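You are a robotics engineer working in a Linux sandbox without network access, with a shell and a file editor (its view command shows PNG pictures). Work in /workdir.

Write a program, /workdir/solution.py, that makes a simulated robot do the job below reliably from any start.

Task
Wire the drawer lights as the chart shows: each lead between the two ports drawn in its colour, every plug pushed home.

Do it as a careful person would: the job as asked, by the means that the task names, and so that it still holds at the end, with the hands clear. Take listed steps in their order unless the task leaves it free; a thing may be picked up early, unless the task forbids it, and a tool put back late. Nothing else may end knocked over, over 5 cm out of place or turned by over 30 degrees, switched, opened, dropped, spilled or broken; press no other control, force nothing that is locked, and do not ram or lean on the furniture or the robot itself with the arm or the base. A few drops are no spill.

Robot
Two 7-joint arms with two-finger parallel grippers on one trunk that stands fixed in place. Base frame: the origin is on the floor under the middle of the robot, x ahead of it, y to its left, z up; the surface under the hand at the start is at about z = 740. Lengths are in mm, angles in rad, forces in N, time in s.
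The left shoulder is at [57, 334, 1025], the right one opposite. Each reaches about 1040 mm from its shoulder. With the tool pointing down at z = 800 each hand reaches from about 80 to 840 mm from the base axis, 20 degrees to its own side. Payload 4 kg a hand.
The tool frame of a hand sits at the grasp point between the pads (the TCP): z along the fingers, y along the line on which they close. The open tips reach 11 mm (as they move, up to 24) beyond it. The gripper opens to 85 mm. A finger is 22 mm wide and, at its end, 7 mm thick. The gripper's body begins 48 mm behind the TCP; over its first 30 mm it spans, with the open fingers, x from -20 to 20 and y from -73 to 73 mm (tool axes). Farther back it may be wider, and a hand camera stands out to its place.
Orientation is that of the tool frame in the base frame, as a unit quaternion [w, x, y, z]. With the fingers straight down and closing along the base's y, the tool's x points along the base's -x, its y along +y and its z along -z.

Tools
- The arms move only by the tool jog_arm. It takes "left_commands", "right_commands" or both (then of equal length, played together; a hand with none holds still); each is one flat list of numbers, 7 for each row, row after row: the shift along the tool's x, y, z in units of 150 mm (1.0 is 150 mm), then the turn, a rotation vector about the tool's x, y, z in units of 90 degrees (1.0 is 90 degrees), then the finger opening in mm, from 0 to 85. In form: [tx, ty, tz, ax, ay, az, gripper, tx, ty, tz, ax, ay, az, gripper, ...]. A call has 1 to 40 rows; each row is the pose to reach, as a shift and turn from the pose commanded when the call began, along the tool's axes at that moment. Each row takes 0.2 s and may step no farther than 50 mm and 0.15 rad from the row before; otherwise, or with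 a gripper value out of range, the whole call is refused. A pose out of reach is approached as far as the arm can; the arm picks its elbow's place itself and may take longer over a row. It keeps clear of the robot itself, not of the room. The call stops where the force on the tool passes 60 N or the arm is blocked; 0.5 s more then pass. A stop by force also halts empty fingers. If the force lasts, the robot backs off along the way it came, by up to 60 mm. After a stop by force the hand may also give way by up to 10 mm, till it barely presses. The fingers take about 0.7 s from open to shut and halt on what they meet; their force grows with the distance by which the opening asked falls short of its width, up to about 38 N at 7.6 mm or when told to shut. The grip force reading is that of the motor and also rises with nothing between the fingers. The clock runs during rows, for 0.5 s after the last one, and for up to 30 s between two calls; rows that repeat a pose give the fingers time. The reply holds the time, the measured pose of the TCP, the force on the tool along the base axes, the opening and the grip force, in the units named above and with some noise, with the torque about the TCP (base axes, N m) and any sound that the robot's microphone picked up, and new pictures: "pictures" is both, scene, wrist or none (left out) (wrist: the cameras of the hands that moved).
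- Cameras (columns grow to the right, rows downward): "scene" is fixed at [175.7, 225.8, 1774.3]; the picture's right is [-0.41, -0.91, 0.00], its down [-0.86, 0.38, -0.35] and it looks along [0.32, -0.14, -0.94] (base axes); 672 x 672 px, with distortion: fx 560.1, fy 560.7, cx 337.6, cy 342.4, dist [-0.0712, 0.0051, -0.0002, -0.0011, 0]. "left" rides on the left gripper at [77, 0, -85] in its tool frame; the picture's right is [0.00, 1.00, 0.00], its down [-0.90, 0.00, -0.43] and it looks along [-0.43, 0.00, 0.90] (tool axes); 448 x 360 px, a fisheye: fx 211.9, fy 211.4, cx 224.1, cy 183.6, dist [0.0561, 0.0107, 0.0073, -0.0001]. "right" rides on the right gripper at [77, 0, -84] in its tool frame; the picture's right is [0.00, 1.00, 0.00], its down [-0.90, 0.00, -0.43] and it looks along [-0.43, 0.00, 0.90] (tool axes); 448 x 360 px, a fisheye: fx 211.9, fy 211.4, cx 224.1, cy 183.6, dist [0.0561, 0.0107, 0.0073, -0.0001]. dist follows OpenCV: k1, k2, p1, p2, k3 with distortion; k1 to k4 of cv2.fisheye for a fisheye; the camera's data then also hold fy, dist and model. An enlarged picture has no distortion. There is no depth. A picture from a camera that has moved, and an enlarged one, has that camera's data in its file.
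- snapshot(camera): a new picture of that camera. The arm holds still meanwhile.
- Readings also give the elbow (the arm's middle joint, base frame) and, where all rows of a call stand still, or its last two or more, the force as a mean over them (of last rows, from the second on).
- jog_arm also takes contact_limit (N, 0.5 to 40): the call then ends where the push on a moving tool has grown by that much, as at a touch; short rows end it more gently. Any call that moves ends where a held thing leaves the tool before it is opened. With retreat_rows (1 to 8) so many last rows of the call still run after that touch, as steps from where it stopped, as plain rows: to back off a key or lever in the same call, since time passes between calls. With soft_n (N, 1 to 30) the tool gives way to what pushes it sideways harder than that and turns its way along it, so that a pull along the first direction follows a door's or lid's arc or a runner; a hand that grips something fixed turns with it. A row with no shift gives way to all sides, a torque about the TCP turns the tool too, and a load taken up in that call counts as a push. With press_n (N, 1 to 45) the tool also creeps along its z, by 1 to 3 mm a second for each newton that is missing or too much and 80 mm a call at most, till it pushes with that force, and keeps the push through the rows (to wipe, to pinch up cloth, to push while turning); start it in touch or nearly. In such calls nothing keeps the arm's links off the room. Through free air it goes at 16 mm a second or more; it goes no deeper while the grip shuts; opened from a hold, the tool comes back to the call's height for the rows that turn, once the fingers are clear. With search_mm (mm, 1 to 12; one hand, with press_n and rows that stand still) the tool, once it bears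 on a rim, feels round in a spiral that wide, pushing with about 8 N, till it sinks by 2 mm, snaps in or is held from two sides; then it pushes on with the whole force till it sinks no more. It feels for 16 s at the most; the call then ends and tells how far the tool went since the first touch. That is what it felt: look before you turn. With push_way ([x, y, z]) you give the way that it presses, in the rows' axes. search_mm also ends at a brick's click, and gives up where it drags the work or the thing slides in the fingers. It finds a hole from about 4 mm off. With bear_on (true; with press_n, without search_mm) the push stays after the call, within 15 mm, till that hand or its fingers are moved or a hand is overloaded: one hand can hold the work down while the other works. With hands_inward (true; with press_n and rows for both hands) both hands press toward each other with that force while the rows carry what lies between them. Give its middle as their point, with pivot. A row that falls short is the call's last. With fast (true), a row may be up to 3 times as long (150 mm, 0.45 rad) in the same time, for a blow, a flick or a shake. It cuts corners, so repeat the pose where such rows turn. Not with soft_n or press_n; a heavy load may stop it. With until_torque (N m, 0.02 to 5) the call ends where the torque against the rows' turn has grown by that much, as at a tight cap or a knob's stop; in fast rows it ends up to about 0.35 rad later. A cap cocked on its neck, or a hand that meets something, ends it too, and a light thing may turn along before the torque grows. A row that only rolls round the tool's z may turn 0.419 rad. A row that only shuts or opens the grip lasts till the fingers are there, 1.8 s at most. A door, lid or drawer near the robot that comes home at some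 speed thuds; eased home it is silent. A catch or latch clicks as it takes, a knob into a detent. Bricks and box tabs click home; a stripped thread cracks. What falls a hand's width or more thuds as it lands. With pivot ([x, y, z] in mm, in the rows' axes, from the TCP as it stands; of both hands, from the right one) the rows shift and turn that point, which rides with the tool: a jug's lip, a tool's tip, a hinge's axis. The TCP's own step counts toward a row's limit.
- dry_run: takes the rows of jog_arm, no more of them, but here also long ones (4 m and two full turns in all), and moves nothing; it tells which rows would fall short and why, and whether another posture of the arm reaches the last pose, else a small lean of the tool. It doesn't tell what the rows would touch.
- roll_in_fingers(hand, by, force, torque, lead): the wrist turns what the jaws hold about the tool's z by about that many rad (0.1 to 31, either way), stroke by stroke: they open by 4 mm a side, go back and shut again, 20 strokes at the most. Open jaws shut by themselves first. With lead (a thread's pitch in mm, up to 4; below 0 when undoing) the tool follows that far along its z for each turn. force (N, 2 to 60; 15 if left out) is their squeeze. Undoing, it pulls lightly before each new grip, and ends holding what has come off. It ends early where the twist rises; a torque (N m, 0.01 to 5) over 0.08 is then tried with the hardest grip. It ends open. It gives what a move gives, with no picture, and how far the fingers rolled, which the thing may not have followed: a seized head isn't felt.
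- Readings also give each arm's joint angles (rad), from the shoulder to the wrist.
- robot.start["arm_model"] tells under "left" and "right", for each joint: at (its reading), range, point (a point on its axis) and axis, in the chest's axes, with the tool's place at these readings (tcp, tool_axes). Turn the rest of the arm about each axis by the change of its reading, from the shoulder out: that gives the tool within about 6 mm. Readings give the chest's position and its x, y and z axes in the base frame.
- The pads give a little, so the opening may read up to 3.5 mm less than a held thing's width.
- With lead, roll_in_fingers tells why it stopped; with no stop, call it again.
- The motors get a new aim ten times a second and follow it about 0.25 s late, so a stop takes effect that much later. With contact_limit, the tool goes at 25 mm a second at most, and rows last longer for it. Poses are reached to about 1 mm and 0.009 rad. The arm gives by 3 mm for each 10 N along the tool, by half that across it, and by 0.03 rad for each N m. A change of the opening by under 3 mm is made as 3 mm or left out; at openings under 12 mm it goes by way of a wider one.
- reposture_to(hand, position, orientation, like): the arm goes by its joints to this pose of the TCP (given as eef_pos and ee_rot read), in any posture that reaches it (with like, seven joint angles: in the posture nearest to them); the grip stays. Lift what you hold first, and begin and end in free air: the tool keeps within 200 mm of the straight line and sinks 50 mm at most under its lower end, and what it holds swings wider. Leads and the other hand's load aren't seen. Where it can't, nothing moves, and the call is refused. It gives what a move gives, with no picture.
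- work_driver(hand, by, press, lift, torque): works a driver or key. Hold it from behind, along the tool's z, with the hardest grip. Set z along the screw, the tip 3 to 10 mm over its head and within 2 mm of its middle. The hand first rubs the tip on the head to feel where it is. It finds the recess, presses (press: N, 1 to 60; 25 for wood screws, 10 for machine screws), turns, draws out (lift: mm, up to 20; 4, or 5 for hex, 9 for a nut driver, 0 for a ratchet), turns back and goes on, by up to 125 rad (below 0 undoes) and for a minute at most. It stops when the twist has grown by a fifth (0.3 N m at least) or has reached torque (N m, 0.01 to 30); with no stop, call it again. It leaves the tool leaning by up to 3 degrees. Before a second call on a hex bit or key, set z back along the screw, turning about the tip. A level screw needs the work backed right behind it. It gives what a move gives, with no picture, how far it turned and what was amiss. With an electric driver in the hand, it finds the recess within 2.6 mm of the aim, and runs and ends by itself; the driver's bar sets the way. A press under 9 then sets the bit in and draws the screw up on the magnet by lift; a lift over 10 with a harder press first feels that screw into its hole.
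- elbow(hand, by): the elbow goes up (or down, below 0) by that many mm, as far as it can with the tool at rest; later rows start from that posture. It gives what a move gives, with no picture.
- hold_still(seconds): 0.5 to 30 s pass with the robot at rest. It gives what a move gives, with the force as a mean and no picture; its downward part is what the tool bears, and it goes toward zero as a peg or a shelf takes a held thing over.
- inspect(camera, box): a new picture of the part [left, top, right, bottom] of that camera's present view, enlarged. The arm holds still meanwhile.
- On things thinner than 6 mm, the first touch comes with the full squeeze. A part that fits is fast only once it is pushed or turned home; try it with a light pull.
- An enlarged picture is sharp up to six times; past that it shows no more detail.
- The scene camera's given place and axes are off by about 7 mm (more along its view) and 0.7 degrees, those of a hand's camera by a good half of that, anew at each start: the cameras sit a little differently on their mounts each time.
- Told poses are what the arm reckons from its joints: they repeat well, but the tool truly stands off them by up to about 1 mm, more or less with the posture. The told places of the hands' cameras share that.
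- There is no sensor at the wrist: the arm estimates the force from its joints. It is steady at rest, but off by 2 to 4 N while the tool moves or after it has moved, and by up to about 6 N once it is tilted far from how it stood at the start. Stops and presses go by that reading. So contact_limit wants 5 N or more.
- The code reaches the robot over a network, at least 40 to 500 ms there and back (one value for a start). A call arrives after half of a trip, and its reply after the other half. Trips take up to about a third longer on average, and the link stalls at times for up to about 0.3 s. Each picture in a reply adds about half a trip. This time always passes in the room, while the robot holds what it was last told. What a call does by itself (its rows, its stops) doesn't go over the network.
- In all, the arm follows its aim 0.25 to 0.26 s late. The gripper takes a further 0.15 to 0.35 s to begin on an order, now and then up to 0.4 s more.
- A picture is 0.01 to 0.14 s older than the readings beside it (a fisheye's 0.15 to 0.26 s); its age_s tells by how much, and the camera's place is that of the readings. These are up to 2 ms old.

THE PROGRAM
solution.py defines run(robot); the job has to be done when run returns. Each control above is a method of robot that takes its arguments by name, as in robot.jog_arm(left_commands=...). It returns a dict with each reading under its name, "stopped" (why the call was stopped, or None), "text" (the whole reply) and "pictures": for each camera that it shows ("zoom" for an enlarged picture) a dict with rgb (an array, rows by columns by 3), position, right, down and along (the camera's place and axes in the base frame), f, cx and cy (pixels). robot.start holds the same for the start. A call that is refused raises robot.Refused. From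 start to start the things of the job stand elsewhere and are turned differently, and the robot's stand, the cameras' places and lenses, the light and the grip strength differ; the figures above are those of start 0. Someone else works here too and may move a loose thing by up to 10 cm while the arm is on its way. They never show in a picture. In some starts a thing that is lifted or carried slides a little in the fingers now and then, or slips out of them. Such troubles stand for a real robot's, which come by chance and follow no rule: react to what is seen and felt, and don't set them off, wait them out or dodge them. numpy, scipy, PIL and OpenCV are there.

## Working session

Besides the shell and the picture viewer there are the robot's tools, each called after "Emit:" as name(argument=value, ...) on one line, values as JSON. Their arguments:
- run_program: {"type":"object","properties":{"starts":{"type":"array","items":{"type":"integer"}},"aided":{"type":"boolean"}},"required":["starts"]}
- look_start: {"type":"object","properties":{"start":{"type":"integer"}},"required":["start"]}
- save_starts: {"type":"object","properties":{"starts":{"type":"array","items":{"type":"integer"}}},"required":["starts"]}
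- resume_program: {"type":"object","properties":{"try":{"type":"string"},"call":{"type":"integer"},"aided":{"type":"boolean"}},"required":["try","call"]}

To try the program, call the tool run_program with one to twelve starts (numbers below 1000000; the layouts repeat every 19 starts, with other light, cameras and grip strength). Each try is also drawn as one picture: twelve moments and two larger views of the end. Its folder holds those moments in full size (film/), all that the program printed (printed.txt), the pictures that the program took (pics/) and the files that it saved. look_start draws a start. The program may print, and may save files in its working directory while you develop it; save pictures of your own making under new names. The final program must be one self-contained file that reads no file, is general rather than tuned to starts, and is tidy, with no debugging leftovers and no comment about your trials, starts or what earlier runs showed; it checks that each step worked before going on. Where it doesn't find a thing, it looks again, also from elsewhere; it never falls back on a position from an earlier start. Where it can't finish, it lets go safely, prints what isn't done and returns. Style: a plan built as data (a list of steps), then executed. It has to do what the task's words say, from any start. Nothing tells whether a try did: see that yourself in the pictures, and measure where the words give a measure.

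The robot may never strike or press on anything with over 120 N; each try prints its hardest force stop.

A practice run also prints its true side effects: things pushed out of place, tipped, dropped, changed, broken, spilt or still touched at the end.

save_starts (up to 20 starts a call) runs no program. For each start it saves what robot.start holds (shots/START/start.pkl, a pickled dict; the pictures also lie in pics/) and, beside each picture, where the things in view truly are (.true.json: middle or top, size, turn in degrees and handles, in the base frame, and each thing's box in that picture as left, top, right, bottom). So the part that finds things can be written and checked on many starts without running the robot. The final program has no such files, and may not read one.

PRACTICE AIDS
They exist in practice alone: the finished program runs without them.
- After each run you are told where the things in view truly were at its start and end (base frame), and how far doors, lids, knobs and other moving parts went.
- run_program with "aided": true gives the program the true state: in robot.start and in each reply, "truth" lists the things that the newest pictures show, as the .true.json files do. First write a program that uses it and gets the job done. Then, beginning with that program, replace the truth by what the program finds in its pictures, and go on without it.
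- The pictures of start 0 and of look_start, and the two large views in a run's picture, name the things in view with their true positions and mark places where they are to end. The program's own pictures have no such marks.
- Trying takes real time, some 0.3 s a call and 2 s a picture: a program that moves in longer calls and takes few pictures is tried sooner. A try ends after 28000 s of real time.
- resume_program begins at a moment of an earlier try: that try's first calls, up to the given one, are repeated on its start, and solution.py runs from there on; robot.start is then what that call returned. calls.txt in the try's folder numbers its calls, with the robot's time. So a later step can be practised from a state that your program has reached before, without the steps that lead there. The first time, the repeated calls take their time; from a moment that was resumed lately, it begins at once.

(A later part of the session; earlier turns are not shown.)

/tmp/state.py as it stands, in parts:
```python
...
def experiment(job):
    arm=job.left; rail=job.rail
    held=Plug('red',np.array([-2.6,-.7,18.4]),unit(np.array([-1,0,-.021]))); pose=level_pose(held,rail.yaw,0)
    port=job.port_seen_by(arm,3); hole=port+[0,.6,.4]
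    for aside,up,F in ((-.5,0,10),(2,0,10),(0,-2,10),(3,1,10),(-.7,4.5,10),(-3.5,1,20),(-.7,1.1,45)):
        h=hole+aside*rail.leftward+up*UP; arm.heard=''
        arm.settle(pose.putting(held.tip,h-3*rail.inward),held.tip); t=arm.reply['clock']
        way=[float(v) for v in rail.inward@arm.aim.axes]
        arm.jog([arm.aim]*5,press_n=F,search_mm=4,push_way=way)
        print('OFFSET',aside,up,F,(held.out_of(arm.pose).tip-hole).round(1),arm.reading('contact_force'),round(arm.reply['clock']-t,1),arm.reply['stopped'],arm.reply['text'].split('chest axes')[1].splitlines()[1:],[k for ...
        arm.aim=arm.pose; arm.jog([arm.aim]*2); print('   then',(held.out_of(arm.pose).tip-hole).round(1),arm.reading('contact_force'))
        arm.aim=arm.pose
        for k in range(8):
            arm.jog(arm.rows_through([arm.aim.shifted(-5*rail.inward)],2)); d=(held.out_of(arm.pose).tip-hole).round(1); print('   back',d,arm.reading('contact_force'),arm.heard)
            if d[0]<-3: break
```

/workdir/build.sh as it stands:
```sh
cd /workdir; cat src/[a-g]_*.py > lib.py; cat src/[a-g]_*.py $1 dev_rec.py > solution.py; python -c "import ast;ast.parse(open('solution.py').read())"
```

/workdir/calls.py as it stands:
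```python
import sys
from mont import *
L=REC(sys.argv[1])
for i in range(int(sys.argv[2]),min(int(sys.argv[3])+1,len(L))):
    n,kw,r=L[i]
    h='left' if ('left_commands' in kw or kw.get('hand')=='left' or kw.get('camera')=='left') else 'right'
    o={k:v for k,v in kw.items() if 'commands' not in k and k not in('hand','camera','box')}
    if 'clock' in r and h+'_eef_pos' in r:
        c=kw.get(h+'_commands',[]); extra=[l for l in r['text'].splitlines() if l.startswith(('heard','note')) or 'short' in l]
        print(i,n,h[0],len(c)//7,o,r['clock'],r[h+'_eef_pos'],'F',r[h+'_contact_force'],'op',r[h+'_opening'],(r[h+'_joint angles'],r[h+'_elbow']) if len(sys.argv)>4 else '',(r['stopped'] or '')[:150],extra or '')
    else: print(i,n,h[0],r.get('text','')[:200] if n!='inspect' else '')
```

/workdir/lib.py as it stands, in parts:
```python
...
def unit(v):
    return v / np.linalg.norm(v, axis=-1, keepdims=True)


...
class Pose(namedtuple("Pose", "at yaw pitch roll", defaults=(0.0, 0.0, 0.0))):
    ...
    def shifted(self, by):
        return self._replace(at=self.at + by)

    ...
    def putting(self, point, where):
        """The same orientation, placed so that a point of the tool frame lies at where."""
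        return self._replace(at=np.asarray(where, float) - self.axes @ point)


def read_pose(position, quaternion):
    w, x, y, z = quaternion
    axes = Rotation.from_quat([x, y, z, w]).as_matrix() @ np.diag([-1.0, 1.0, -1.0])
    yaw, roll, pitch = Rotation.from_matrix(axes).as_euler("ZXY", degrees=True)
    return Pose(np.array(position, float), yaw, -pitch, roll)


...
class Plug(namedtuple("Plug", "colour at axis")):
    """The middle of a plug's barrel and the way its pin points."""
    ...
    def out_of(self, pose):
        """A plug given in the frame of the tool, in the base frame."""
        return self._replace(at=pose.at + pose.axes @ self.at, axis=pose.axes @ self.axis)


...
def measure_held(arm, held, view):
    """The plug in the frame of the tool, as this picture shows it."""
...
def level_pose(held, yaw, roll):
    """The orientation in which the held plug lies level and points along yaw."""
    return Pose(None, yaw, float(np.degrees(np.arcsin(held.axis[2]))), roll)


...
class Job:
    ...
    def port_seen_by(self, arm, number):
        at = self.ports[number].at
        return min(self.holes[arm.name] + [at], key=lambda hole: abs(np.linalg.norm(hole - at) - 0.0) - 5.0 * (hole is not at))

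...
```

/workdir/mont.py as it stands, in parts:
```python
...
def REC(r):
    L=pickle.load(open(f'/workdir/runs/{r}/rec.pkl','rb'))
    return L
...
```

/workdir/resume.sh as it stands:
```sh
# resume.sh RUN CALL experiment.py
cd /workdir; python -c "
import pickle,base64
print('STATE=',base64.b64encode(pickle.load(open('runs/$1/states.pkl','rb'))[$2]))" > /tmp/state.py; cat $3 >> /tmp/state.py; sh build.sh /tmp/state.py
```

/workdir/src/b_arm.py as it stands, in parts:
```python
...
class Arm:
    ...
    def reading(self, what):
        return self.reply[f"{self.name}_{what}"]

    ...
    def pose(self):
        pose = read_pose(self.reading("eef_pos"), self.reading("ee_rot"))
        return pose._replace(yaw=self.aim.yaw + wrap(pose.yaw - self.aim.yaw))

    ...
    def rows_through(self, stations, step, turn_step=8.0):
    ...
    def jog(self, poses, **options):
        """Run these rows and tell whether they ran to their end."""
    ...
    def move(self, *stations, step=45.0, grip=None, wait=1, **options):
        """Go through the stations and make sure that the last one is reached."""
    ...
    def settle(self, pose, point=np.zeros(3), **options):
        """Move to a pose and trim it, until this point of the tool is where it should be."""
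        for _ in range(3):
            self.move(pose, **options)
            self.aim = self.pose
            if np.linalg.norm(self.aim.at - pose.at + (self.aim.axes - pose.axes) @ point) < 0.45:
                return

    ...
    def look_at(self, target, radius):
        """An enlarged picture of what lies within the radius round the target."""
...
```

Emit:
run_program(starts=[0,6])

```text
start 0: the program crashed; ended at 335 s after 177 calls; force stops 0; side effects: none; picture: runs/015_start0/film.png
truly, at the start (base frame, mm): orange lead middle [429.0, 290.0, 743.0]; orange plug middle [539.0, 273.0, 746.0], turned -116.0 degrees; orange plug middle [518.0, 232.0, 746.0], turned -116.0 degrees; red lead middle [479.0, 410.0, 743.0]; red plug middle [566.0, 477.0, 746.0], turned -64.0 degrees; red plug middle [585.0, 435.0, 746.0], turned -65.0 degrees; yellow lead middle [413.0, 14.0, 743.0]; yellow plug middle [507.0, 68.0, 746.0], turned -72.0 degrees; yellow plug middle [521.0, 25.0, 746.0], turned -72.0 degrees; blue lead middle [365.0, 363.0, 744.0]; blue plug middle [474.0, 354.0, 747.0], turned -106.0 degrees; blue plug middle [459.0, 309.0, 746.0], turned -110.0 degrees; green lead middle [447.0, -219.0, 743.0]; green plug middle [548.0, -178.0, 746.0], turned -80.0 degrees; green plug middle [557.0, -223.0, 746.0], turned -80.0 degrees; purple lead middle [434.0, 154.0, 743.0]
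truly, at the end (base frame, mm): orange lead middle [429.0, 290.0, 743.0]; orange plug middle [539.0, 273.0, 746.0], turned -116.0 degrees; orange plug middle [518.0, 232.0, 746.0], turned -116.0 degrees; red lead middle [479.0, 410.0, 743.0]; red plug middle [566.0, 477.0, 746.0], turned -64.0 degrees; red plug middle [585.0, 435.0, 746.0], turned -65.0 degrees; yellow lead middle [413.0, 14.0, 743.0]; yellow plug middle [507.0, 68.0, 746.0], turned -72.0 degrees; yellow plug middle [521.0, 25.0, 746.0], turned -72.0 degrees; blue lead middle [365.0, 363.0, 744.0]; blue plug middle [474.0, 354.0, 747.0], turned -106.0 degrees; blue plug middle [459.0, 309.0, 746.0], turned -110.0 degrees; green lead middle [447.0, -220.0, 743.0]; green plug middle [548.0, -178.0, 747.0], turned -80.0 degrees; green plug middle [557.0, -223.0, 747.0], turned -80.0 degrees; purple lead middle [434.0, 154.0, 743.0]
Traceback (most recent call last):
  File "solution.py", line 1082, in execute
    step.action(*step.arguments)
    ~~~~~~~~~~~^^^^^^^^^^^^^^^^^
  File "solution.py", line 1042, in plug_in
    insert(grasp, held, self.port_seen_by(grasp.arm, number), self.rail)
    ~~~~~~^^^^^^^^^^^^^^^^^^^^^^^^^^^^^^^^^^^^^^^^^^^^^^^^^^^^^^^^^^^^^^
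  File "solution.py", line 833, in insert
    arm.move(arm.aim.shifted(-22.0 * rail.inward), step=3.0)
    ~~~~~~~~^^^^^^^^^^^^^^^^^^^^^^^^^^^^^^^^^^^^^^^^^^^^^^^^
  File "solution.py", line 200, in move
    raise Trouble(f"the {self.name} arm fell short of {np.round(stations[-1].at)}")
<run_path>.Trouble: the right arm fell short of [ 621. -104.  794.]

During handling of the above exception, another exception occurred:

Traceback (most recent call last):
  File "solution.py", line 1149, in run
    try: (experiment(_load(STATE,rec)) if 'STATE' in globals() else _run(rec))
                                                                    ~~~~^^^^^
  File "solution.py", line 1095, in run
    undone = undone or execute(job, wiring_steps(job))
                       ~~~~~~~^^^^^^^^^^^^^^^^^^^^^^^^
  File "solution.py", line 1086, in execute
    job.recover()
    ~~~~~~~~~~~^^
  File "solution.py", line 1054, in recover
    put_down(arm, self.rail)
    ~~~~~~~~^^^^^^^^^^^^^^^^
  File "solution.py", line 852, in put_down
    arm.move(arm.aim.at_height(rail.table + 100.0), step=15.0)
    ~~~~~~~~^^^^^^^^^^^^^^^^^^^^^^^^^^^^^^^^^^^^^^^^^^^^^^^^^^
  File "solution.py", line 200, in move
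    raise Trouble(f"the {self.name} arm fell short of {np.round(stations[-1].at)}")
<run_path>.Trouble: the right arm fell short of [ 545. -104.  840.]

start 6: the program ran to its end; ended at 1470 s after 781 calls; force stops 0; side effects: none; picture: runs/015_start6/film.png
truly, at the start (base frame, mm): orange lead middle [395.0, 66.0, 743.0]; orange plug middle [493.0, 114.0, 746.0], turned -76.0 degrees; orange plug middle [505.0, 70.0, 746.0], turned -76.0 degrees; red lead middle [296.0, 316.0, 744.0]; red plug middle [406.0, 323.0, 746.0], turned -99.0 degrees; red plug middle [399.0, 278.0, 747.0], turned -99.0 degrees; yellow lead middle [311.0, -74.0, 744.0]; yellow plug middle [422.0, -84.0, 746.0], turned -108.0 degrees; yellow plug middle [401.0, -139.0, 746.0], turned -113.0 degrees; blue lead middle [376.0, 273.0, 743.0]; blue plug middle [485.0, 279.0, 746.0], turned -99.0 degrees; blue plug middle [478.0, 233.0, 746.0], turned -99.0 degrees; green lead middle [394.0, -354.0, 743.0]; green plug middle [500.0, -327.0, 746.0], turned -88.0 degrees; green plug middle [502.0, -373.0, 746.0], turned -88.0 degrees; purple lead middle [274.0, -73.0, 746.0]
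truly, at the end (base frame, mm): orange lead middle [437.0, 338.0, 758.0]; orange plug middle [542.0, 375.0, 774.0], turned -90.0 degrees; orange plug middle [542.0, 300.0, 774.0], turned -90.0 degrees; red lead middle [436.0, 217.0, 759.0]; red plug middle [541.0, 255.0, 774.0], turned -90.0 degrees; red plug middle [540.0, 175.0, 775.0], turned -91.0 degrees; yellow lead middle [482.0, -16.0, 767.0]; yellow plug middle [541.0, 129.0, 774.0], turned 93.0 degrees; yellow plug middle [540.0, -85.0, 774.0], turned 88.0 degrees; blue lead middle [453.0, -23.0, 758.0]; blue plug middle [541.0, 52.0, 774.0], turned -90.0 degrees; blue plug middle [541.0, -126.0, 774.0], turned -93.0 degrees; green lead middle [442.0, -96.0, 762.0]; green plug middle [542.0, -15.0, 774.0], turned -89.0 degrees; green plug middle [541.0, -169.0, 775.0], turned -91.0 degrees; purple lead middle [473.0, -197.0, 761.0]
Not done: plug 2 of the purple lead
```

```bash
cd /workdir; ls runs | tail -3; grep -v "^ *\[[0-9 ]*\.\|in hand\|first\|grasp z" runs/015_start0/dev.txt | cut -c1-260 | head -40; python calls.py 015_start0 160 177 | cut -c1-260
```

```text
014_start0
015_start0
015_start6
[0] STEP readying the arms
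[8] STEP finding the ports with the left hand
[53] left table seen 740.6 felt 740.5 [-2.78  0.61 -5.41 -0.33 -0.01  0.36]
[53] left mount [-2.79  0.55 -5.33 -0.33 -0.01  0.36] [[654.7 654.6 654.6 654.5 654.7 654.3 654.1 654.  654.  653.8 653.8]
[53] STEP finding the ports with the right hand
[90] right table seen 739.6 felt 739.7 [ 4.76 -4.15  6.42  0.14  0.3  -0.11]
[90] right mount [ 4.76 -4.11  6.37  0.14  0.3  -0.11] [[ 655.4  655.3  655.2  655.1  654.9  654.8  654.8]
[90] STEP reading the chart
[94] chart ('orange', 'orange', 'red', 'red', 'yellow', 'blue', 'green', 'yellow', 'blue', 'green', 'purple', 'black', 'purple', 'black')
[94] STEP finding the leads
[107] loose [('red', 567.0, 477.0, 30), ('red', 588.0, 435.0, 30), ('orange', 539.0, 271.0, -30), ('blue', 459.0, 308.0, -20), ('blue', 474.0, 352.0, -20), ('yellow', 508.0, 68.0, 20), ('yellow', 522.0, 24.0, 20), ('purple', 541.0, 126.0, 0), ('purple', 544.0,
[107] STEP plug 1 of the black lead
[110]  find black -65 [(537.0, -44.0, 20, 1.27, 0.0, 13.0), (557.0, -85.0, 20, 1.26, 0.0, 18.0)]
[111]  take black [557. -85. 747.] right [20.  0.  0.] port 13 clock 163.7
[117]   plug [556.6 -86.3 746.8] 25.3 0.6 1.0 [0. 0.] over table 0.2
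[121]   opening 12.9 held [-3.  -1.  17.9] [-1.     0.     0.002] [-0.4  0.9 -0.8]
[128]   hole off [-0.    0.02  0.05] [0.52]
[132]   push 22.0 depth [ 8.7  0.  -0. ] [-0.2, -0.7, 0.2] heard: snap 203.7  it sank and bears again, or is held from two sides; the com
[136]   home? black [0.9 0.  0. ] 0.97
[136] STEP plug 2 of the black lead
[139]  find black -44 [(541.0, -47.0, 60, 1.27, 0.0, 6.0)]
[140]  take black [541. -47. 747.] right [60.  0.  0.] port 11 clock 212.8
[146]   plug [540.9 -48.7 747. ] 63.9 0.1 1.0 [0. 0.] over table 0.4
[151]   opening 12.9 held [-2.8  0.  18.7] [-1.  0. -0.] [ 0.1  0.2 -0. ]
[158]   hole off [ 0.   -0.11 -0.08] [0.81]
[160]   push 22.0 depth [ 5.1  0.2 -0. ] [-1.1, -1.5, 0.8]  251.3  it sank and bears again, or is held from two sides; the com
[161]   push 34.0 depth [ 5.8  0.4 -2.9] [-4.9, -2.2, 1.5]  260.1  it sank and bears again, or is held from two sides; the com
[162]   push 45.0 depth [ 5.3  0.5 -3. ] [-6.2, -3.0, 2.5]  268.9  it sank and bears again, or is held from two sides; the com
[166]   hole off [-0.    0.08  0.14] [0.85]
[170]   push 22.0 depth [ 5.7  0.  -4.4] [0.3, -1.1, -0.1]  286.7  it sank and bears again, or is held from two sides; the com
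[171]   push 34.0 depth [ 5.8  0.2 -5.4] [-2.1, -1.7, 2.1]  303.4  it sank and bears again, or is held from two sides; the com
[172]   push 45.0 depth [ 6.2  0.  -5.6] [-4.6, -2.2, -8.0]  320.4 
[173] plug 2 of the black lead: the right arm fell short of [ 621. -104.  794.]
160 jog_arm r 5 {'press_n': 22.0, 'search_mm': 4.0, 'push_way': [-0.9999956079821066, 0.0021829001807129045, -0.002004735218996374]} 251.3 [638.7, -103.9, 796.2] F [-1.1, -1.5, 0.8] op 12.9  stopped in row 5 (right hand): it sank and bears again, or is held fr
161 jog_arm r 5 {'press_n': 34.0, 'search_mm': 4.0, 'push_way': [-0.9871749669451589, -0.0076257639570720395, -0.15945981425078684]} 260.1 [643.0, -103.4, 796.2] F [-4.9, -2.2, 1.5] op 12.9  stopped in row 5 (right hand): it sank and bears again, or is held fr
162 jog_arm r 5 {'press_n': 45.0, 'search_mm': 4.0, 'push_way': [-0.9519131095893313, -0.011860185946847485, -0.30613847811289047]} 268.9 [643.1, -103.3, 796.6] F [-6.2, -3.0, 2.5] op 12.9  stopped in row 5 (right hand): it sank and bears again, or is held fro
163 jog_arm r 9 {} 271.4 [621.9, -103.3, 796.2] F [1.4, -1.8, 1.7] op 12.9   
164 jog_arm r 4 {'contact_limit': 12.0} 272.9 [618.6, -103.8, 792.3] F [1.0, -0.7, 1.6] op 12.9   
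165 hold_still r 0 {'seconds': 0.7} 274.3 [618.7, -103.9, 792.2] F [1.0, -0.6, 1.6] op 12.9   
166 inspect r 
167 jog_arm r 4 {'contact_limit': 12.0} 276.1 [627.8, -103.2, 794.0] F [0.4, 0.3, 0.6] op 12.9   
168 jog_arm r 2 {'contact_limit': 12.0} 277.2 [627.8, -104.4, 795.7] F [0.7, -0.5, 0.2] op 12.9   
169 jog_arm r 2 {'contact_limit': 12.0} 278.3 [627.9, -103.7, 795.6] F [0.2, 0.0, 0.2] op 12.9   
170 jog_arm r 5 {'press_n': 22.0, 'search_mm': 4.0, 'push_way': [-0.9999963556338632, -0.0018170757495577722, 0.0019967360147875885]} 286.7 [640.0, -104.2, 793.7] F [0.3, -1.1, -0.1] op 12.9  stopped in row 5 (right hand): it sank and bears again, or is held f
171 jog_arm r 5 {'press_n': 34.0, 'search_mm': 4.0, 'push_way': [-0.9883510912425465, -0.013012974556390333, -0.15163371304845671]} 303.4 [642.8, -103.9, 795.0] F [-2.1, -1.7, 2.1] op 12.9  stopped in row 5 (right hand): it sank and bears again, or is held fro
172 jog_arm r 5 {'press_n': 45.0, 'search_mm': 4.0, 'push_way': [-0.9640213064725018, -0.010900193425124534, -0.26560140521154246]} 320.4 [642.9, -104.1, 794.5] F [-4.6, -2.2, -8.0] op 12.9   
173 jog_arm r 9 {} 322.9 [640.4, -104.3, 796.3] F [27.2, 1.9, -17.1] op 12.9   
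174 jog_arm r 25 {'contact_limit': 25.0} 328.7 [528.6, -105.1, 807.1] F [1.1, -0.7, -0.1] op 12.9   
175 jog_arm r 10 {'contact_limit': 6.0} 331.3 [527.5, -105.0, 777.3] F [1.2, -0.5, 0.6] op 12.9   
176 jog_arm r 3 {} 333.0 [527.5, -105.0, 777.4] F [1.1, -0.5, 0.8] op 23.4   
177 jog_arm r 6 {} 334.9 [531.4, -104.2, 850.5] F [1.5, -1.1, 1.3] op 23.4   
```

```bash
cd /workdir && sed -n '/STEP plug 1/,$p' runs/015_start6/dev.txt | grep -v "in hand\|first\|grasp z\|hole off\|STEP\|opening" | sed 's/ the commanded.*//; s/it sank and bears.*//' | cut -c1-170
```

```text
[107]  find black -202 [(381.0, -218.0, -40, 1.1, 0.0, 14.0), (410.0, -183.0, -30, 1.1, 0.0, 10.0)]
[108]  take black [ 381. -218.  746.] right [-40.   0.   0.] port 13 clock 156.0
[114]   plug [ 379.5 -219.2  746.9] -34.6 0.3 1.0 [ 0. 47.] over table 0.5
[128]   push 22.0 depth [ 6.8 -0.  -0.9] [-0.3, 1.3, -0.3]  202.3  
[129]   push 34.0 depth [ 7.8  0.1 -2.1] [0.5, 2.3, -1.4]  209.7  
[130]   push 45.0 depth [ 7.6  0.1 -2.3] [-3.0, -0.2, 0.6] heard: snap 215.0  
[134]   home? black [0.2 0.2 0. ] 0.93
[137]  find black -183 [(444.0, -194.0, 60, 1.31, 0.0, 3.0)]
[138]  take black [ 444. -194.  746.] right [60.  0.  0.] port 11 clock 223.9
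[144]   plug [ 443.1 -194.9  746.9] 63.5 -0.3 1.0 [0. 5.] over table 0.6
[158]   push 22.0 depth [ 8.5 -0.2 -0.3] [-0.5, 1.9, -1.3] heard: snap 257.1  
[162]   home? black [ 0.7 -0.2  0. ] 0.97
[165]  find purple -14 [(381.0, -41.0, 30, 1.35, 0.0, 52.0), (347.0, 13.0, 40, 1.35, 0.0, 33.0)]
[166]  take purple [381. -41. 746.] right [30.  0.  0.] port 12 clock 266.1
[172]   plug [380.9 -40.3 745.1] 28.9 1.1 1.0 [0. 3.] over table -1.2
[188]   push 22.0 depth [4.8 0.2 0.1] [0.2, 0.6, 0.4]  314.7  
[189]   push 34.0 depth [ 4.8  0.1 -1.1] [-0.1, 2.3, -0.4]  322.8  
[190]   push 45.0 depth [ 4.7  0.1 -3.9] [-2.4, 0.0, 2.4]  339.0  
[197]   push 22.0 depth [ 4.9 -0.3 -5.4] [-0.1, 2.7, 0.3]  355.5  
[198]   push 34.0 depth [ 5.1 -0.4 -6.4] [0.8, 1.8, -0.4]  371.9  
[199]   push 45.0 depth [ 4.8 -0.1 -7. ] [-7.5, -2.5, -3.2]  388.9 
[200] plug 1 of the purple lead: the right arm fell short of [ 520. -324.  794.]
[208]  find purple 13 [(344.0, -58.0, 90, 1.15, 43.0, 165.0)]
[210]  take purple [344. -58. 746.] right [90.  0.  0.] port 12 clock 405.1
[216]   plug [344.2 -56.1 745.9] 87.8 -0.7 0.89 [ 53. 171.] over table -0.4
[231]   push 22.0 depth [ 4.8 -0.1 -0.2] [-1.4, 1.4, -0.9]  464.7  
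[232]   push 34.0 depth [ 5.1 -0.2 -3. ] [-0.9, 1.1, 0.5]  480.9  
[233]   push 45.0 depth [ 4.7 -0.1 -3. ] [-2.5, 1.0, -0.2]  489.0  
[239]   push 22.0 depth [ 8.6  0.1 -4.2] [0.1, 1.7, 0.2] heard: snap 505.5  
[243]   home? purple [ 0.3 -0.1  0. ] 0.82
[246]  find purple -325 [(526.0, -319.0, 10, 1.26, 0.0, 280.0), (487.0, -323.0, 180, 1.01, 2.0, 247.0)]
[247]  take purple [ 526. -319.  746.] right [10.  0.  0.] port 10 clock 514.2
[253]   plug [ 521.2 -318.4  746.9] 13.6 -3.1 0.88 [  0. 310.] over table 0.5
[254] plug 2 of the purple lead: the right arm fell short of [ 518. -319.  788.]
[258]  find purple -321 [(526.0, -319.0, 10, 1.25, 0.0, 302.0), (486.0, -323.0, 180, 1.02, 3.0, 248.0)]
[259]  take purple [ 526. -319.  746.] right [10.  0.  0.] port 10 clock 527.6
[265]   plug [ 521.4 -318.4  746.7] 13.3 -3.4 0.79 [  0. 325.] over table 0.4
[266] plug 2 of the purple lead: the right arm fell short of [ 518. -319.  788.]
[270]  find purple -321 [(526.0, -318.0, 10, 1.25, 0.0, 303.0), (487.0, -322.0, 180, 1.01, 0.0, 259.0)]
[271]  take purple [ 487. -322.  746.] right [180.   0.   0.] port 10 clock 540.6
[274] plug 2 of the purple lead: the purple plug does not lie as it seemed
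[277]  find purple -320 [(524.0, -318.0, 10, 1.23, 0.0, 293.0), (487.0, -323.0, 180, 1.01, 4.0, 249.0)]
[278]  take purple [ 524. -318.  746.] right [10.  0.  0.] port 10 clock 555.3
[284]   plug [ 521.  -318.3  747.6] 13.2 -4.4 0.79 [  0. 317.] over table 1.3
[285] plug 2 of the purple lead: the right arm fell short of [ 518. -319.  788.]
[289]  find purple -321 [(526.0, -319.0, 10, 1.26, 0.0, 292.0), (488.0, -323.0, 180, 1.02, 0.0, 271.0)]
[290]  take purple [ 488. -323.  746.] right [180.   0.   0.] port 10 clock 568.0
[293] plug 2 of the purple lead: the purple plug does not lie as it seemed
[296]  find purple -323 [(526.0, -319.0, 10, 1.22, 0.0, 280.0), (488.0, -323.0, 180, 1.03, 0.0, 261.0)]
[297]  take purple [ 488. -323.  746.] right [180.   0.   0.] port 10 clock 582.8
[300] plug 2 of the purple lead: the purple plug does not lie as it seemed
[303]  find purple -321 [(526.0, -319.0, 10, 1.25, 0.0, 315.0), (488.0, -323.0, 180, 1.03, 1.0, 273.0)]
[306]  find purple -342 [(527.0, -318.0, 10, 1.25, 0.0, 319.0), (492.0, -322.0, 180, 1.05, 0.0, 307.0)]
[309]  find purple -120 [(527.0, -315.0, 10, 1.02, 0.0, 69.0)]
[313]  find purple 102 []
[316]  find purple 325 []
[320]  find purple -252 [(522.0, -318.0, 20, 1.23, 0.0, 268.0), (532.0, -328.0, -10, 1.1, 0.0, 281.0), (482.0, -324.0, 180, 1.02, 0.0, 181.0)]
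[321]  take purple [ 532. -328.  746.] right [-10.   0.   0.] port 10 clock 618.9
[327]   plug [ 521.2 -318.1  746.7] 13.5 -4.4 0.84 [  0. 357.] over table 0.4
[328] plug 2 of the purple lead: the right arm fell short of [ 518. -319.  788.]
[332]  find purple -324 [(528.0, -319.0, 10, 1.25, 0.0, 307.0), (491.0, -322.0, 180, 1.04, 1.0, 285.0)]
[335]  find purple -342 [(527.0, -318.0, 10, 1.29, 0.0, 339.0), (496.0, -322.0, 180, 1.07, 0.0, 346.0)]
[338]  find purple -120 [(526.0, -315.0, 10, 1.01, 0.0, 62.0)]
[342]  find purple 102 []
[345]  find purple 325 []
[349]  find purple -252 [(523.0, -318.0, 20, 1.2, 0.0, 273.0), (530.0, -327.0, -10, 1.14, 0.0, 301.0), (484.0, -324.0, 180, 1.02, 0.0, 210.0)]
[352]  find purple -30 []
[356]  find purple 192 []
[359]  find purple 415 []
[363]  find purple -432 [(381.0, -336.0, 170, 0.86, 6.0, 208.0), (409.0, -287.0, -10, 0.86, 0.0, 58.0), (361.0, -321.0, 140, 0.84, 8.0, 163.0), (381.0, -282.0, 170, 0.79,
[364]  take purple [ 409. -287.  746.] right [-10.   0.   0.] port 10 clock 671.8
[367] plug 2 of the purple lead: no purple plug lies where it was seen
[371]  find blue 256 [(480.0, 233.0, -10, 1.35, 0.0, 45.0), (488.0, 278.0, -10, 1.35, 0.0, 25.0)]
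[372]  take blue [480. 233. 746.] left [-10.   0.  -0.] port 8 clock 680.9
[378]   plug [478.3 233.2 745.9] -9.5 -0.7 1.0 [0. 3.] over table -0.4
[390]   push 22.0 depth [ 8.5 -0.4  0.4] [-3.2, 0.5, 0.4] heard: snap 722.5 
[394]   home? blue [ 0.1 -0.4 -0. ] 1.0
[397]  find blue 113 [(428.0, 188.0, 80, 1.33, 0.0, 5.0)]
[398]  take blue [428. 188. 746.] left [80.  0. -0.] port 5 clock 731.7
[404]   plug [428.2 187.4 746. ] 76.1 -0.4 1.0 [0. 8.] over table -0.3
[420]   push 22.0 depth [ 9.  -0.1 -0.6] [-2.7, -0.4, 1.3] heard: snap 771.6 
[424]   home? blue [ 0.9 -0.   0. ] 1.0
[427]  find red 211 [(413.0, 315.0, 60, 1.33, 0.0, 4.0), (471.0, 20.0, -50, 1.22, 8.0, 135.0)]
[428]  take red [413. 315. 746.] left [60.  0. -0.] port 2 clock 780.5
[434]   plug [411.7 313.9 747. ] 64.7 -0.0 1.0 [0. 2.] over table 0.7
[446]   push 22.0 depth [ 8.9 -0.3 -0.8] [-4.3, 0.5, 2.2] heard: snap 813.8 
[450]   home? red [ 0.9 -0.1 -0. ] 1.0
[453]  find red 20 [(476.0, 24.0, -50, 1.35, 2.0, 73.0)]
[454]  take red [476.  24. 746.] left [-50.   0.  -0.] port 3 clock 822.8
[460]   plug [469.5  24.1 759.7] -47.1 -5.2 1.0 [ 30. 267.] over table 13.4
[466] plug 2 of the red lead: the fingers shut to 0 mm, not on the red plug alone
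[470]  find red 24 [(466.0, 20.0, -70, 1.35, 1.0, 64.0)]
[471]  take red [466.  20. 746.] left [-70.   0.  -0.] port 3 clock 845.0
[477]   plug [463.2  20.3 752. ] -66.8 -7.5 1.0 [  9. 177.] over table 5.7
[493]   push 22.0 depth [ 3.6 -0.2  1.6] [-1.5, 1.2, 0.9]  889.0 
[494]   push 34.0 depth [ 4.  -0.2  0.7] [-3.2, 1.1, 1.2]  896.3 
[495]   push 45.0 depth [ 5.1  0.  -3.2] [-4.9, -0.3, 1.7]  908.6 
[503]   push 22.0 depth [ 4.3 -0.2 -3.9] [-1.7, 1.5, 3.4]  926.8 
[504]   push 34.0 depth [ 6.3 -0.2 -4.7] [-3.2, 0.4, 1.8]  942.0 
[505]   push 45.0 depth [ 6.6 -0.2 -4.6] [-4.3, 1.0, 0.9] heard: snap 952.4 
[509]   home? red [-0.2 -0.2  0. ] 1.0
[512]  find orange 91 [(497.0, 112.0, 20, 1.35, 0.0, 38.0), (507.0, 69.0, 10, 1.34, 0.0, 142.0)]
[513]  take orange [497. 112. 746.] left [20.  0. -0.] port 0 clock 960.9
[519]   plug [495.1 112.  746.1] 19.4 0.2 1.0 [ 0. 41.] over table -0.2
[533]   push 22.0 depth [ 8.5 -0.2 -0.2] [-2.8, -0.1, 1.2] heard: snap 1000.4 
[537]   home? orange [ 0.6 -0.1 -0. ] 1.0
[540]  find orange 135 [(488.0, 119.0, -50, 1.35, 0.0, 1.0)]
[541]  take orange [488. 119. 746.] left [-50.   0.  -0.] port 1 clock 1009.5
[547]   plug [486.6 118.5 746.3] -50.7 -3.6 1.0 [ 0. 73.] over table -0.0
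[561]   push 22.0 depth [ 6.3 -0.2 -0.8] [-3.1, 1.2, -0.7]  1052.2 
[562]   push 34.0 depth [ 6.9 -0.1 -4.2] [-4.0, 1.7, 1.5]  1060.7 
[563]   push 45.0 depth [ 6.7 -0.2 -4.7] [-5.0, 0.3, 2.4]  1068.7 
[571]   push 22.0 depth [10.1 -0.3 -6.2] [-2.5, 0.9, 2.6] heard: snap 1085.9 
[575]   home? orange [ 0.7 -0.3 -0. ] 1.0
[579]  find yellow -152 [(449.0, -159.0, 40, 1.35, 0.0, 250.0), (434.0, -143.0, 60, 1.34, 0.0, 247.0)]
[581]  take yellow [ 434. -143.  746.] left [60.  0. -0.] port 4 clock 1093.2
[587]   plug [ 447.7 -158.8  747.4] 39.5 3.4 1.0 [  0. 228.] over table 1.1
[591] plug 1 of the yellow lead: the left arm was stopped: stopped in row 8 (left hand): the force on the tool changed by as much as was asked;
[596]  find yellow -151 [(449.0, -159.0, 40, 1.35, 0.0, 251.0), (433.0, -142.0, 70, 1.33, 0.0, 221.0)]
[597]  take yellow [ 449. -159.  746.] right [40.  0.  0.] port 7 clock 1121.2
[603]   plug [ 448.7 -158.2  747.1] 41.2 5.4 1.0 [  0. 195.] over table 0.8
[619]   push 22.0 depth [ 7.9 -0.3 -1.9] [-0.4, 0.8, 0.0]  1165.7  
[620]   push 34.0 depth [ 7.8 -0.4 -2. ] [-0.8, -0.1, 0.3]  1173.2  
[621]   push 45.0 depth [ 7.7 -0.1 -2. ] [-2.4, 0.1, -0.2] heard: snap 1186.5  
[625]   home? yellow [-1.1 -0.   0. ] 1.0
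[628]  find yellow -142 [(415.0, -58.0, 130, 1.31, 0.0, 186.0)]
[630]  take yellow [415. -58. 746.] left [130.   0.  -0.] port 4 clock 1117.9
[636]   plug [414.5 -60.2 747.8] 122.7 -7.7 0.9 [  0. 202.] over table 1.5
[650]   push 22.0 depth [ 7.8  0.3 -1.2] [-1.8, 0.8, 1.4] heard: snap 1237.9 
[654]   home? yellow [ 0.4 -0.8 -0. ] 1.0
[658]  find green -333 [(503.0, -335.0, 0, 1.35, 0.0, 138.0), (506.0, -374.0, 0, 1.27, 0.0, 177.0)]
[659]  take green [ 503. -335.  746.] right [-0.  0.  0.] port 6 clock 1248.0
[665]   plug [ 500.5 -334.1  747. ] -1.7 -0.9 1.0 [  0. 132.] over table 0.7
[669] plug 1 of the green lead: the right arm was stopped: stopped in row 5 (right hand): the force on the tool changed by as much as was asked;
[673]  find green -354 [(503.0, -334.0, 0, 1.35, 0.0, 160.0), (507.0, -373.0, 0, 1.24, 0.0, 224.0)]
[674]  take green [ 507. -373.  746.] right [-0.  0.  0.] port 9 clock 1264.7
[680]   plug [ 502.2 -373.3  746.4] 1.6 -1.0 0.9 [  0. 219.] over table 0.1
[688] plug 1 of the green lead: the green plug has shifted in the fingers
[695]  find green -354 [(472.0, -338.0, -10, 1.33, 0.0, 125.0), (451.0, -374.0, 0, 1.2, 0.0, 124.0)]
[696]  take green [ 472. -338.  746.] right [-10.   0.   0.] port 6 clock 1298.5
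[702]   plug [ 469.5 -336.2  746.6] -4.8 -0.2 1.0 [ 0. 85.] over table 0.3
[716]   push 22.0 depth [ 5.9 -0.  -1. ] [-1.1, 1.9, 0.1]  1343.1  
[717]   push 34.0 depth [ 6.2 -0.2 -2.4] [-2.0, 0.7, 0.6]  1350.7  
[718]   push 45.0 depth [ 6.2 -0.3 -4. ] [-3.7, -1.5, 0.6]  1366.4  
[726]   push 22.0 depth [ 9.3 -0.4 -5.6] [-0.4, 1.5, 1.2] heard: snap 1383.5  
[730]   home? green [ 0.6 -0.5  0. ] 1.0
[733]  find green -255 [(479.0, -285.0, -60, 1.33, 0.0, 179.0)]
[734]  take green [ 479. -285.  746.] right [-60.   0.   0.] port 9 clock 1392.5
[740]   plug [ 476.5 -284.   749.8] -58.4 -14.0 1.0 [  0. 207.] over table 3.5
[746] plug 2 of the green lead: the green plug has shifted in the fingers
[753]  find green -255 [(439.0, -278.0, -70, 1.33, 0.0, 11.0)]
[754]  take green [ 439. -278.  746.] right [-70.   0.   0.] port 9 clock 1424.7
[760]   plug [ 437.3 -276.9  749.5] -69.6 -10.9 1.0 [ 0. 38.] over table 3.2
[776]   push 22.0 depth [ 8.3 -0.4  0.8] [-1.3, 3.2, -1.0] heard: snap 1462.4  
[780]   home? green [ 0.8 -0.  -0. ] 1.0
[781] Not done: plug 2 of the purple lead
```

```bash
cd /workdir && ls -l --time-style=full-iso runs/015_start*/dev.txt runs/015_start*/solution.py runs/015_start*/film.png | cut -c30-; python - <<'E'
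from mont import *
from lib import *
for r,h,idx in(('015_start0','right',(131,132,159,160,161,162)),('014_start0','left',(4,5,36,37,44,45)),('015_start6','left',(389,390,560,561,562,563))):
    L=REC(r)
    for i in idx:
        e=L[i][2]; P=read_pose(e[h+'_eef_pos'],e[h+'_ee_rot']); print(r,i,P.at,np.round(P[1:],1),e[h+'_contact_force'],e[h+'_wrist_torque'],e.get(f'the {h} tool went since the first touch'),e[h+'_joint angles'])
E
```

```text
749 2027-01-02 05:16:46.378168618 +0000 runs/015_start0/dev.txt
072 1970-01-01 00:00:00.000000000 +0000 runs/015_start0/film.png
556 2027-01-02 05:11:03.871718108 +0000 runs/015_start0/solution.py
880 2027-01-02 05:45:41.090222253 +0000 runs/015_start6/dev.txt
474 1970-01-01 00:00:00.000000000 +0000 runs/015_start6/film.png
556 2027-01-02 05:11:04.881351785 +0000 runs/015_start6/solution.py
015_start0 131 [ 627.  -242.3  791.9] [ 0.1 -0.1  0.2] [0.2, -0.1, 0.3] [0.07, 0.01, 0.02] None [-0.216, 1.025, -0.756, 1.325, -2.416, -1.073, -0.639]
015_start0 132 [ 640.4 -242.8  793.8] [ 0.2 -5.  -0.2] [-0.2, -0.7, 0.2] [0.01, 0.2, -0.12] [8.7, -0.1, 1.9] [-0.176, 1.096, -0.761, 1.134, -2.459, -1.246, -0.55]
015_start0 159 [ 626.9 -103.5  793.1] [-0.1 -0.1 -0.2] [-0.2, -1.8, -0.3] [0.2, -0.17, -0.1] None [0.07, 1.079, -0.721, 1.148, -2.449, -1.154, -0.794]
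015_start0 160 [ 638.7 -103.9  796.2] [ 0.4 -9.2  0.2] [-1.1, -1.5, 0.8] [0.33, -0.2, -0.18] [6.8, -0.4, 3.7] [0.11, 1.204, -0.752, 0.829, -2.519, -1.435, -0.63]
015_start0 161 [ 643.  -103.4  796.2] [  0.7 -17.8  -0.7] [-4.9, -2.2, 1.5] [0.35, -0.3, -0.28] [4.3, 0.3, -0.1] [0.213, 1.363, -0.754, 0.408, -2.538, -1.758, -0.485]
015_start0 162 [ 643.1 -103.3  796.6] [  0.3 -19.2  -0.3] [-6.2, -3.0, 2.5] [0.41, -0.27, -0.3] [0.1, 0.1, 0.4] [0.23, 1.396, -0.771, 0.321, -2.527, -1.817, -0.461]
014_start0 4 [629.3 324.1 792.1] [ 0.1 -0.9  0.3] [0.3, 1.2, -0.7] [-0.25, -0.11, -0.28] None [0.431, 1.009, 0.843, 1.365, 2.372, -1.122, 0.515]
014_start0 5 [638.1 322.5 794.1] [ 0.9 -2.4  2.8] [1.7, 0.3, -2.1] [-0.09, 0.02, -0.22] [6.6, -1.1, 1.6] [0.443, 1.045, 0.866, 1.281, 2.41, -1.182, 0.431]
014_start0 36 [629.4 320.6 793.4] [-0. -1.  0.] [1.4, -0.2, -1.4] [0.12, 0.15, -0.25] None [0.424, 1.0, 0.819, 1.361, 2.391, -1.119, 0.501]
014_start0 37 [641.2 323.7 794.8] [ 0.2 -4.4  0.6] [-2.1, -2.4, -0.3] [0.25, -0.35, -0.26] [9.8, 2.0, 1.8] [0.387, 1.054, 0.824, 1.22, 2.423, -1.239, 0.435]
014_start0 44 [629.7 323.1 793.7] [-0.3 -1.3  0.1] [0.3, 1.1, -1.0] [-0.33, 0.01, -0.09] None [0.419, 1.002, 0.819, 1.351, 2.398, -1.127, 0.501]
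014_start0 45 [643.3 324.  793.4] [-0.1 -6.9 -0.2] [-2.8, 1.3, -0.6] [-0.31, -0.04, -0.21] [9.1, 0.0, -0.4] [0.354, 1.084, 0.812, 1.141, 2.433, -1.314, 0.417]
015_start6 389 [ 525.9 -127.3  792.2] [0.1 0.2 0.1] [-2.6, 0.9, 1.6] [-0.15, -0.33, 0.16] None [1.086, 1.157, 0.85, 0.962, 2.351, -1.299, -0.394]
015_start6 390 [ 539.3 -128.1  793.7] [ 0.1 -2.9  1.7] [-3.2, 0.5, 0.4] [-0.15, -0.31, 0.07] [6.2, -0.5, 0.8] [1.005, 1.215, 0.84, 0.777, 2.356, -1.436, -0.45]
015_start6 560 [525.4 299.8 795.8] [-0.1  3.3  0. ] [-2.4, 0.4, 0.2] [-0.14, -0.28, -0.05] None [0.539, 0.763, 0.731, 1.852, 2.4, -0.754, 0.595]
015_start6 561 [537.3 300.  797.3] [-0.3 -2.1 -0.8] [-3.1, 1.2, -0.7] [-0.19, -0.35, -0.01] [5.3, 0.3, 1.5] [0.503, 0.826, 0.74, 1.703, 2.459, -0.932, 0.531]
015_start6 562 [542.9 299.8 797.9] [ -0.3 -12.9  -0. ] [-4.0, 1.7, 1.5] [-0.33, -0.52, -0.03] [5.6, -0.3, 0.6] [0.454, 0.946, 0.745, 1.456, 2.546, -1.223, 0.421]
015_start6 563 [543.6 299.7 798. ] [ -0.2 -14.8  -0.1] [-5.0, 0.3, 2.4] [-0.13, -0.45, -0.05] [0.8, 0.0, 0.0] [0.44, 0.967, 0.74, 1.41, 2.557, -1.274, 0.401]
```

View /workdir/runs/015_start6/film.png

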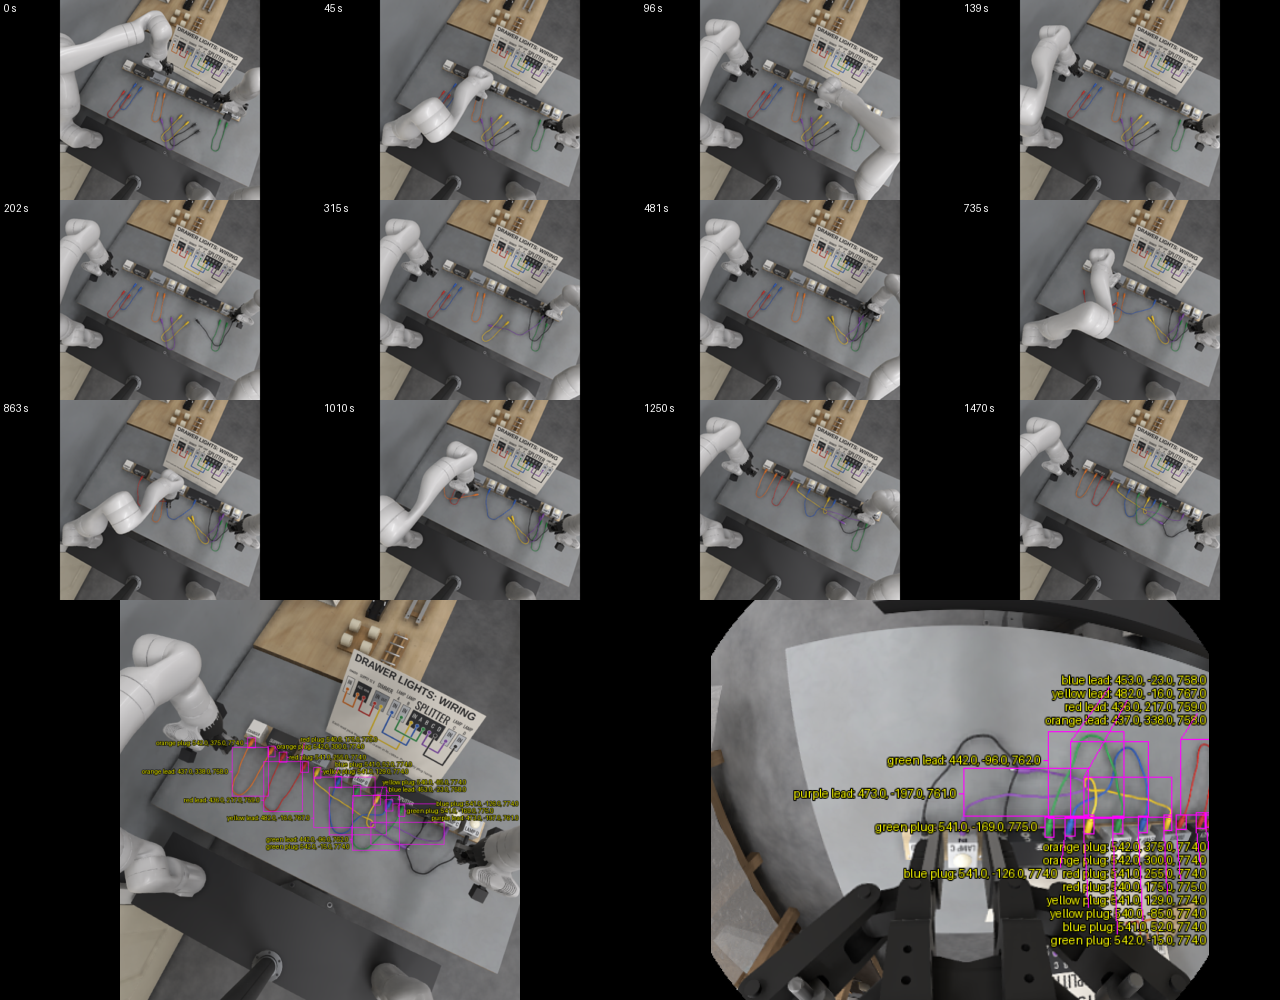

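```bash
cd /workdir && grep "\[158\]" runs/015_start0/dev.txt; cat > x4.py <<'E'
def experiment(job):
    arm=job.right; rail=job.rail
    held=Plug('black',np.array([-2.8,0,18.7]),unit(np.array([-1,0,0.]))); pose=level_pose(held,rail.yaw,0)
    hole=job.port_seen_by(arm,11)
    held=measure_held(arm,held,arm.look_at(hole-20*rail.inward,42))
    def show(t): P=arm.pose; print(t,(held.out_of(P).tip-hole).round(1),np.round(P[1:],1),arm.reading('contact_force'),arm.reading('wrist_torque'),arm.heard,arm.reply['clock'],(arm.reply['stopped'] or '')[:200])
    def out():
        arm.aim=arm.pose
        for k in range(8):
            arm.jog(arm.rows_through([arm.aim.shifted(-5*rail.inward)],2)); show('  back')
            if (held.out_of(arm.pose).tip-hole)[0]<-3: break
    arm.heard=''
    arm.settle(pose.putting(held.tip,hole-3*rail.inward),held.tip)
    for d in range(3,34,3):
        arm.jog([pose.putting(held.tip,hole+d*rail.inward)]*2); show(d)
        if arm.reading('contact_force')[0]<-42: break
    arm.move(pose.putting(held.tip,hole+8.5*rail.inward),step=5); show('relieved')
    out(); held=measure_held(arm,held,arm.look_at(hole-20*rail.inward,42))
    arm.heard=''
    arm.settle(pose.putting(held.tip,hole-3*rail.inward),held.tip)
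    for F in (15,30,45):
        arm.jog([arm.aim]*8,press_n=F,push_way=[float(v) for v in rail.inward@arm.aim.axes]); show(('press',F)); print(arm.reply['text'].split('chest axes')[1].splitlines()[1:]); arm.aim=arm.pose
E
sh resume.sh 015_start0 159 x4.py
```

```text
[158]   in hand [-3.  -0.8 18.7] [-1.     0.001  0.   ] tip [-24.6  -0.8  18.7] 0.67 12.9
[158]   hole off [ 0.   -0.11 -0.08] [0.81]
```

Emit:
resume_program(try="015_start0", call=159)

```text
start 0: the program ran to its end; ended at 276 s after 27 calls; force stops 0; side effects: lr black lead a is still touched; lr splitter is still touched; picture: runs/016_start0/film.png
truly, at the start (base frame, mm): orange lead middle [429.0, 290.0, 743.0]; orange plug middle [539.0, 273.0, 746.0], turned -116.0 degrees; orange plug middle [518.0, 232.0, 746.0], turned -116.0 degrees; red lead middle [479.0, 410.0, 743.0]; red plug middle [566.0, 477.0, 746.0], turned -64.0 degrees; red plug middle [585.0, 435.0, 746.0], turned -65.0 degrees; yellow lead middle [413.0, 14.0, 743.0]; yellow plug middle [507.0, 68.0, 746.0], turned -72.0 degrees; yellow plug middle [521.0, 25.0, 746.0], turned -72.0 degrees; blue lead middle [365.0, 363.0, 744.0]; blue plug middle [474.0, 354.0, 747.0], turned -106.0 degrees; blue plug middle [459.0, 309.0, 746.0], turned -110.0 degrees; green lead middle [447.0, -219.0, 743.0]; green plug middle [548.0, -178.0, 746.0], turned -80.0 degrees; green plug middle [557.0, -223.0, 746.0], turned -80.0 degrees; purple lead middle [434.0, 154.0, 743.0]
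truly, at the end (base frame, mm): orange lead middle [429.0, 290.0, 743.0]; orange plug middle [539.0, 273.0, 746.0], turned -116.0 degrees; orange plug middle [518.0, 232.0, 746.0], turned -116.0 degrees; red lead middle [479.0, 410.0, 743.0]; red plug middle [566.0, 477.0, 746.0], turned -64.0 degrees; red plug middle [585.0, 435.0, 746.0], turned -65.0 degrees; yellow lead middle [413.0, 14.0, 743.0]; yellow plug middle [507.0, 68.0, 746.0], turned -72.0 degrees; yellow plug middle [521.0, 25.0, 746.0], turned -72.0 degrees; blue lead middle [365.0, 363.0, 744.0]; blue plug middle [474.0, 354.0, 747.0], turned -106.0 degrees; blue plug middle [459.0, 309.0, 746.0], turned -110.0 degrees; green lead middle [447.0, -219.0, 743.0]; green plug middle [548.0, -178.0, 747.0], turned -80.0 degrees; green plug middle [557.0, -223.0, 746.0], turned -80.0 degrees; purple lead middle [434.0, 154.0, 743.0]
```

```bash
cd /workdir && cat runs/016_start0/dev.txt | cut -c1-300
```

```text
[3]   in hand [-3.1 -0.7 18.7] [-1.     0.003  0.   ] tip [-24.7  -0.6  18.7] 0.84 12.9
[5] 3 [ 1.   0.5 -0.3] [-0.  -0.2  0.3] [-4.4, -1.4, 0.8] [0.18, -0.18, -0.04]  247.5 
[6] 6 [ 1.3  0.5 -0.5] [ 0.3 -0.5  0. ] [-7.9, -2.1, 2.2] [0.19, -0.07, -0.08]  248.5 
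[7] 9 [ 1.3  0.5 -0.5] [ 0.2 -0.8 -0.2] [-15.4, -4.8, 4.8] [0.16, 0.05, -0.22]  249.6 
[8] 12 [ 1.5  0.5 -0.6] [ 0.3 -1.3 -0.2] [-20.5, -5.2, 6.4] [0.11, 0.13, -0.21]  250.6 
[9] 15 [ 1.5  0.5 -0.5] [ 0.5 -1.5 -0.3] [-24.6, -6.4, 7.5] [0.06, 0.27, -0.21]  251.7 
[10] 18 [ 1.8  0.5 -1. ] [ 0.5 -1.9 -0.3] [-30.1, -6.8, 8.5] [0.0, 0.35, -0.19]  252.7 
[11] 21 [10.2  0.3 -1. ] [ 0.3 -1.3 -0.2] [-20.5, -4.6, 5.9] [-0.1, 0.15, -0.05] heard: snap 253.8 
[12] 24 [10.2  0.4 -1. ] [ 0.3 -1.6 -0.3] [-25.7, -5.6, 7.9] [-0.11, 0.19, -0.08] heard: snap 254.8 
[13] 27 [10.3  0.4 -1.1] [ 0.5 -1.9 -0.3] [-31.5, -6.7, 9.9] [-0.11, 0.29, -0.13] heard: snap 255.9 
[14] 30 [11.6  0.1 -1.7] [ 0.5 -2.6 -0.6] [-32.4, -6.6, 9.4] [-0.06, 0.42, -0.13] heard: snap 257.2 
[15] 33 [11.8  0.1 -1.8] [ 0.6 -2.8 -0.7] [-34.1, -5.6, 8.8] [-0.06, 0.37, -0.1] heard: snap 258.2 
[16] relieved [11.3  0.2 -1.4] [0.1 0.2 0.2] [7.9, 1.6, -3.8] [0.15, 0.01, 0.02] heard: snap 260.1 
[17]   back [11.3  0.1 -1.4] [0.  0.8 0.3] [14.3, 2.5, -5.5] [0.17, -0.1, 0.04] heard: snap 261.4 
[18]   back [10.5  0.  -1.2] [0.1 1.1 0.3] [19.9, 4.5, -8.3] [0.25, -0.27, 0.08] heard: snap 262.6 
[19]   back [-6.7 -0.6 -0.1] [ 0.1  0.1 -0. ] [1.1, 0.3, 0.3] [0.09, 0.06, 0.06] heard: snapheard: pop 263.9 
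[21]   in hand [-4.4 -0.7 18.6] [-1.     0.005 -0.001] tip [-26.   -0.6  18.6] 0.47 12.9
[25] ('press', 15) [ 7.6  0.1 -1.4] [-0.2 -1.1 -0.3] [-15.2, -3.1, 3.8] [-0.19, 0.08, -0.09]  270.9 
[25] []
[26] ('press', 30) [12.9  0.2 -1.6] [ 0.  -2.5 -0.6] [-29.9, -6.7, 9.8] [-0.24, 0.36, -0.08] heard: snap 273.2 
[26] ['heard: snap']
[27] ('press', 45) [13.7  0.3 -2.2] [ 0.5 -4.1 -1.2] [-41.9, 2.3, 8.9] [0.16, -0.26, -0.28] heard: snap 275.5 
[27] []
```

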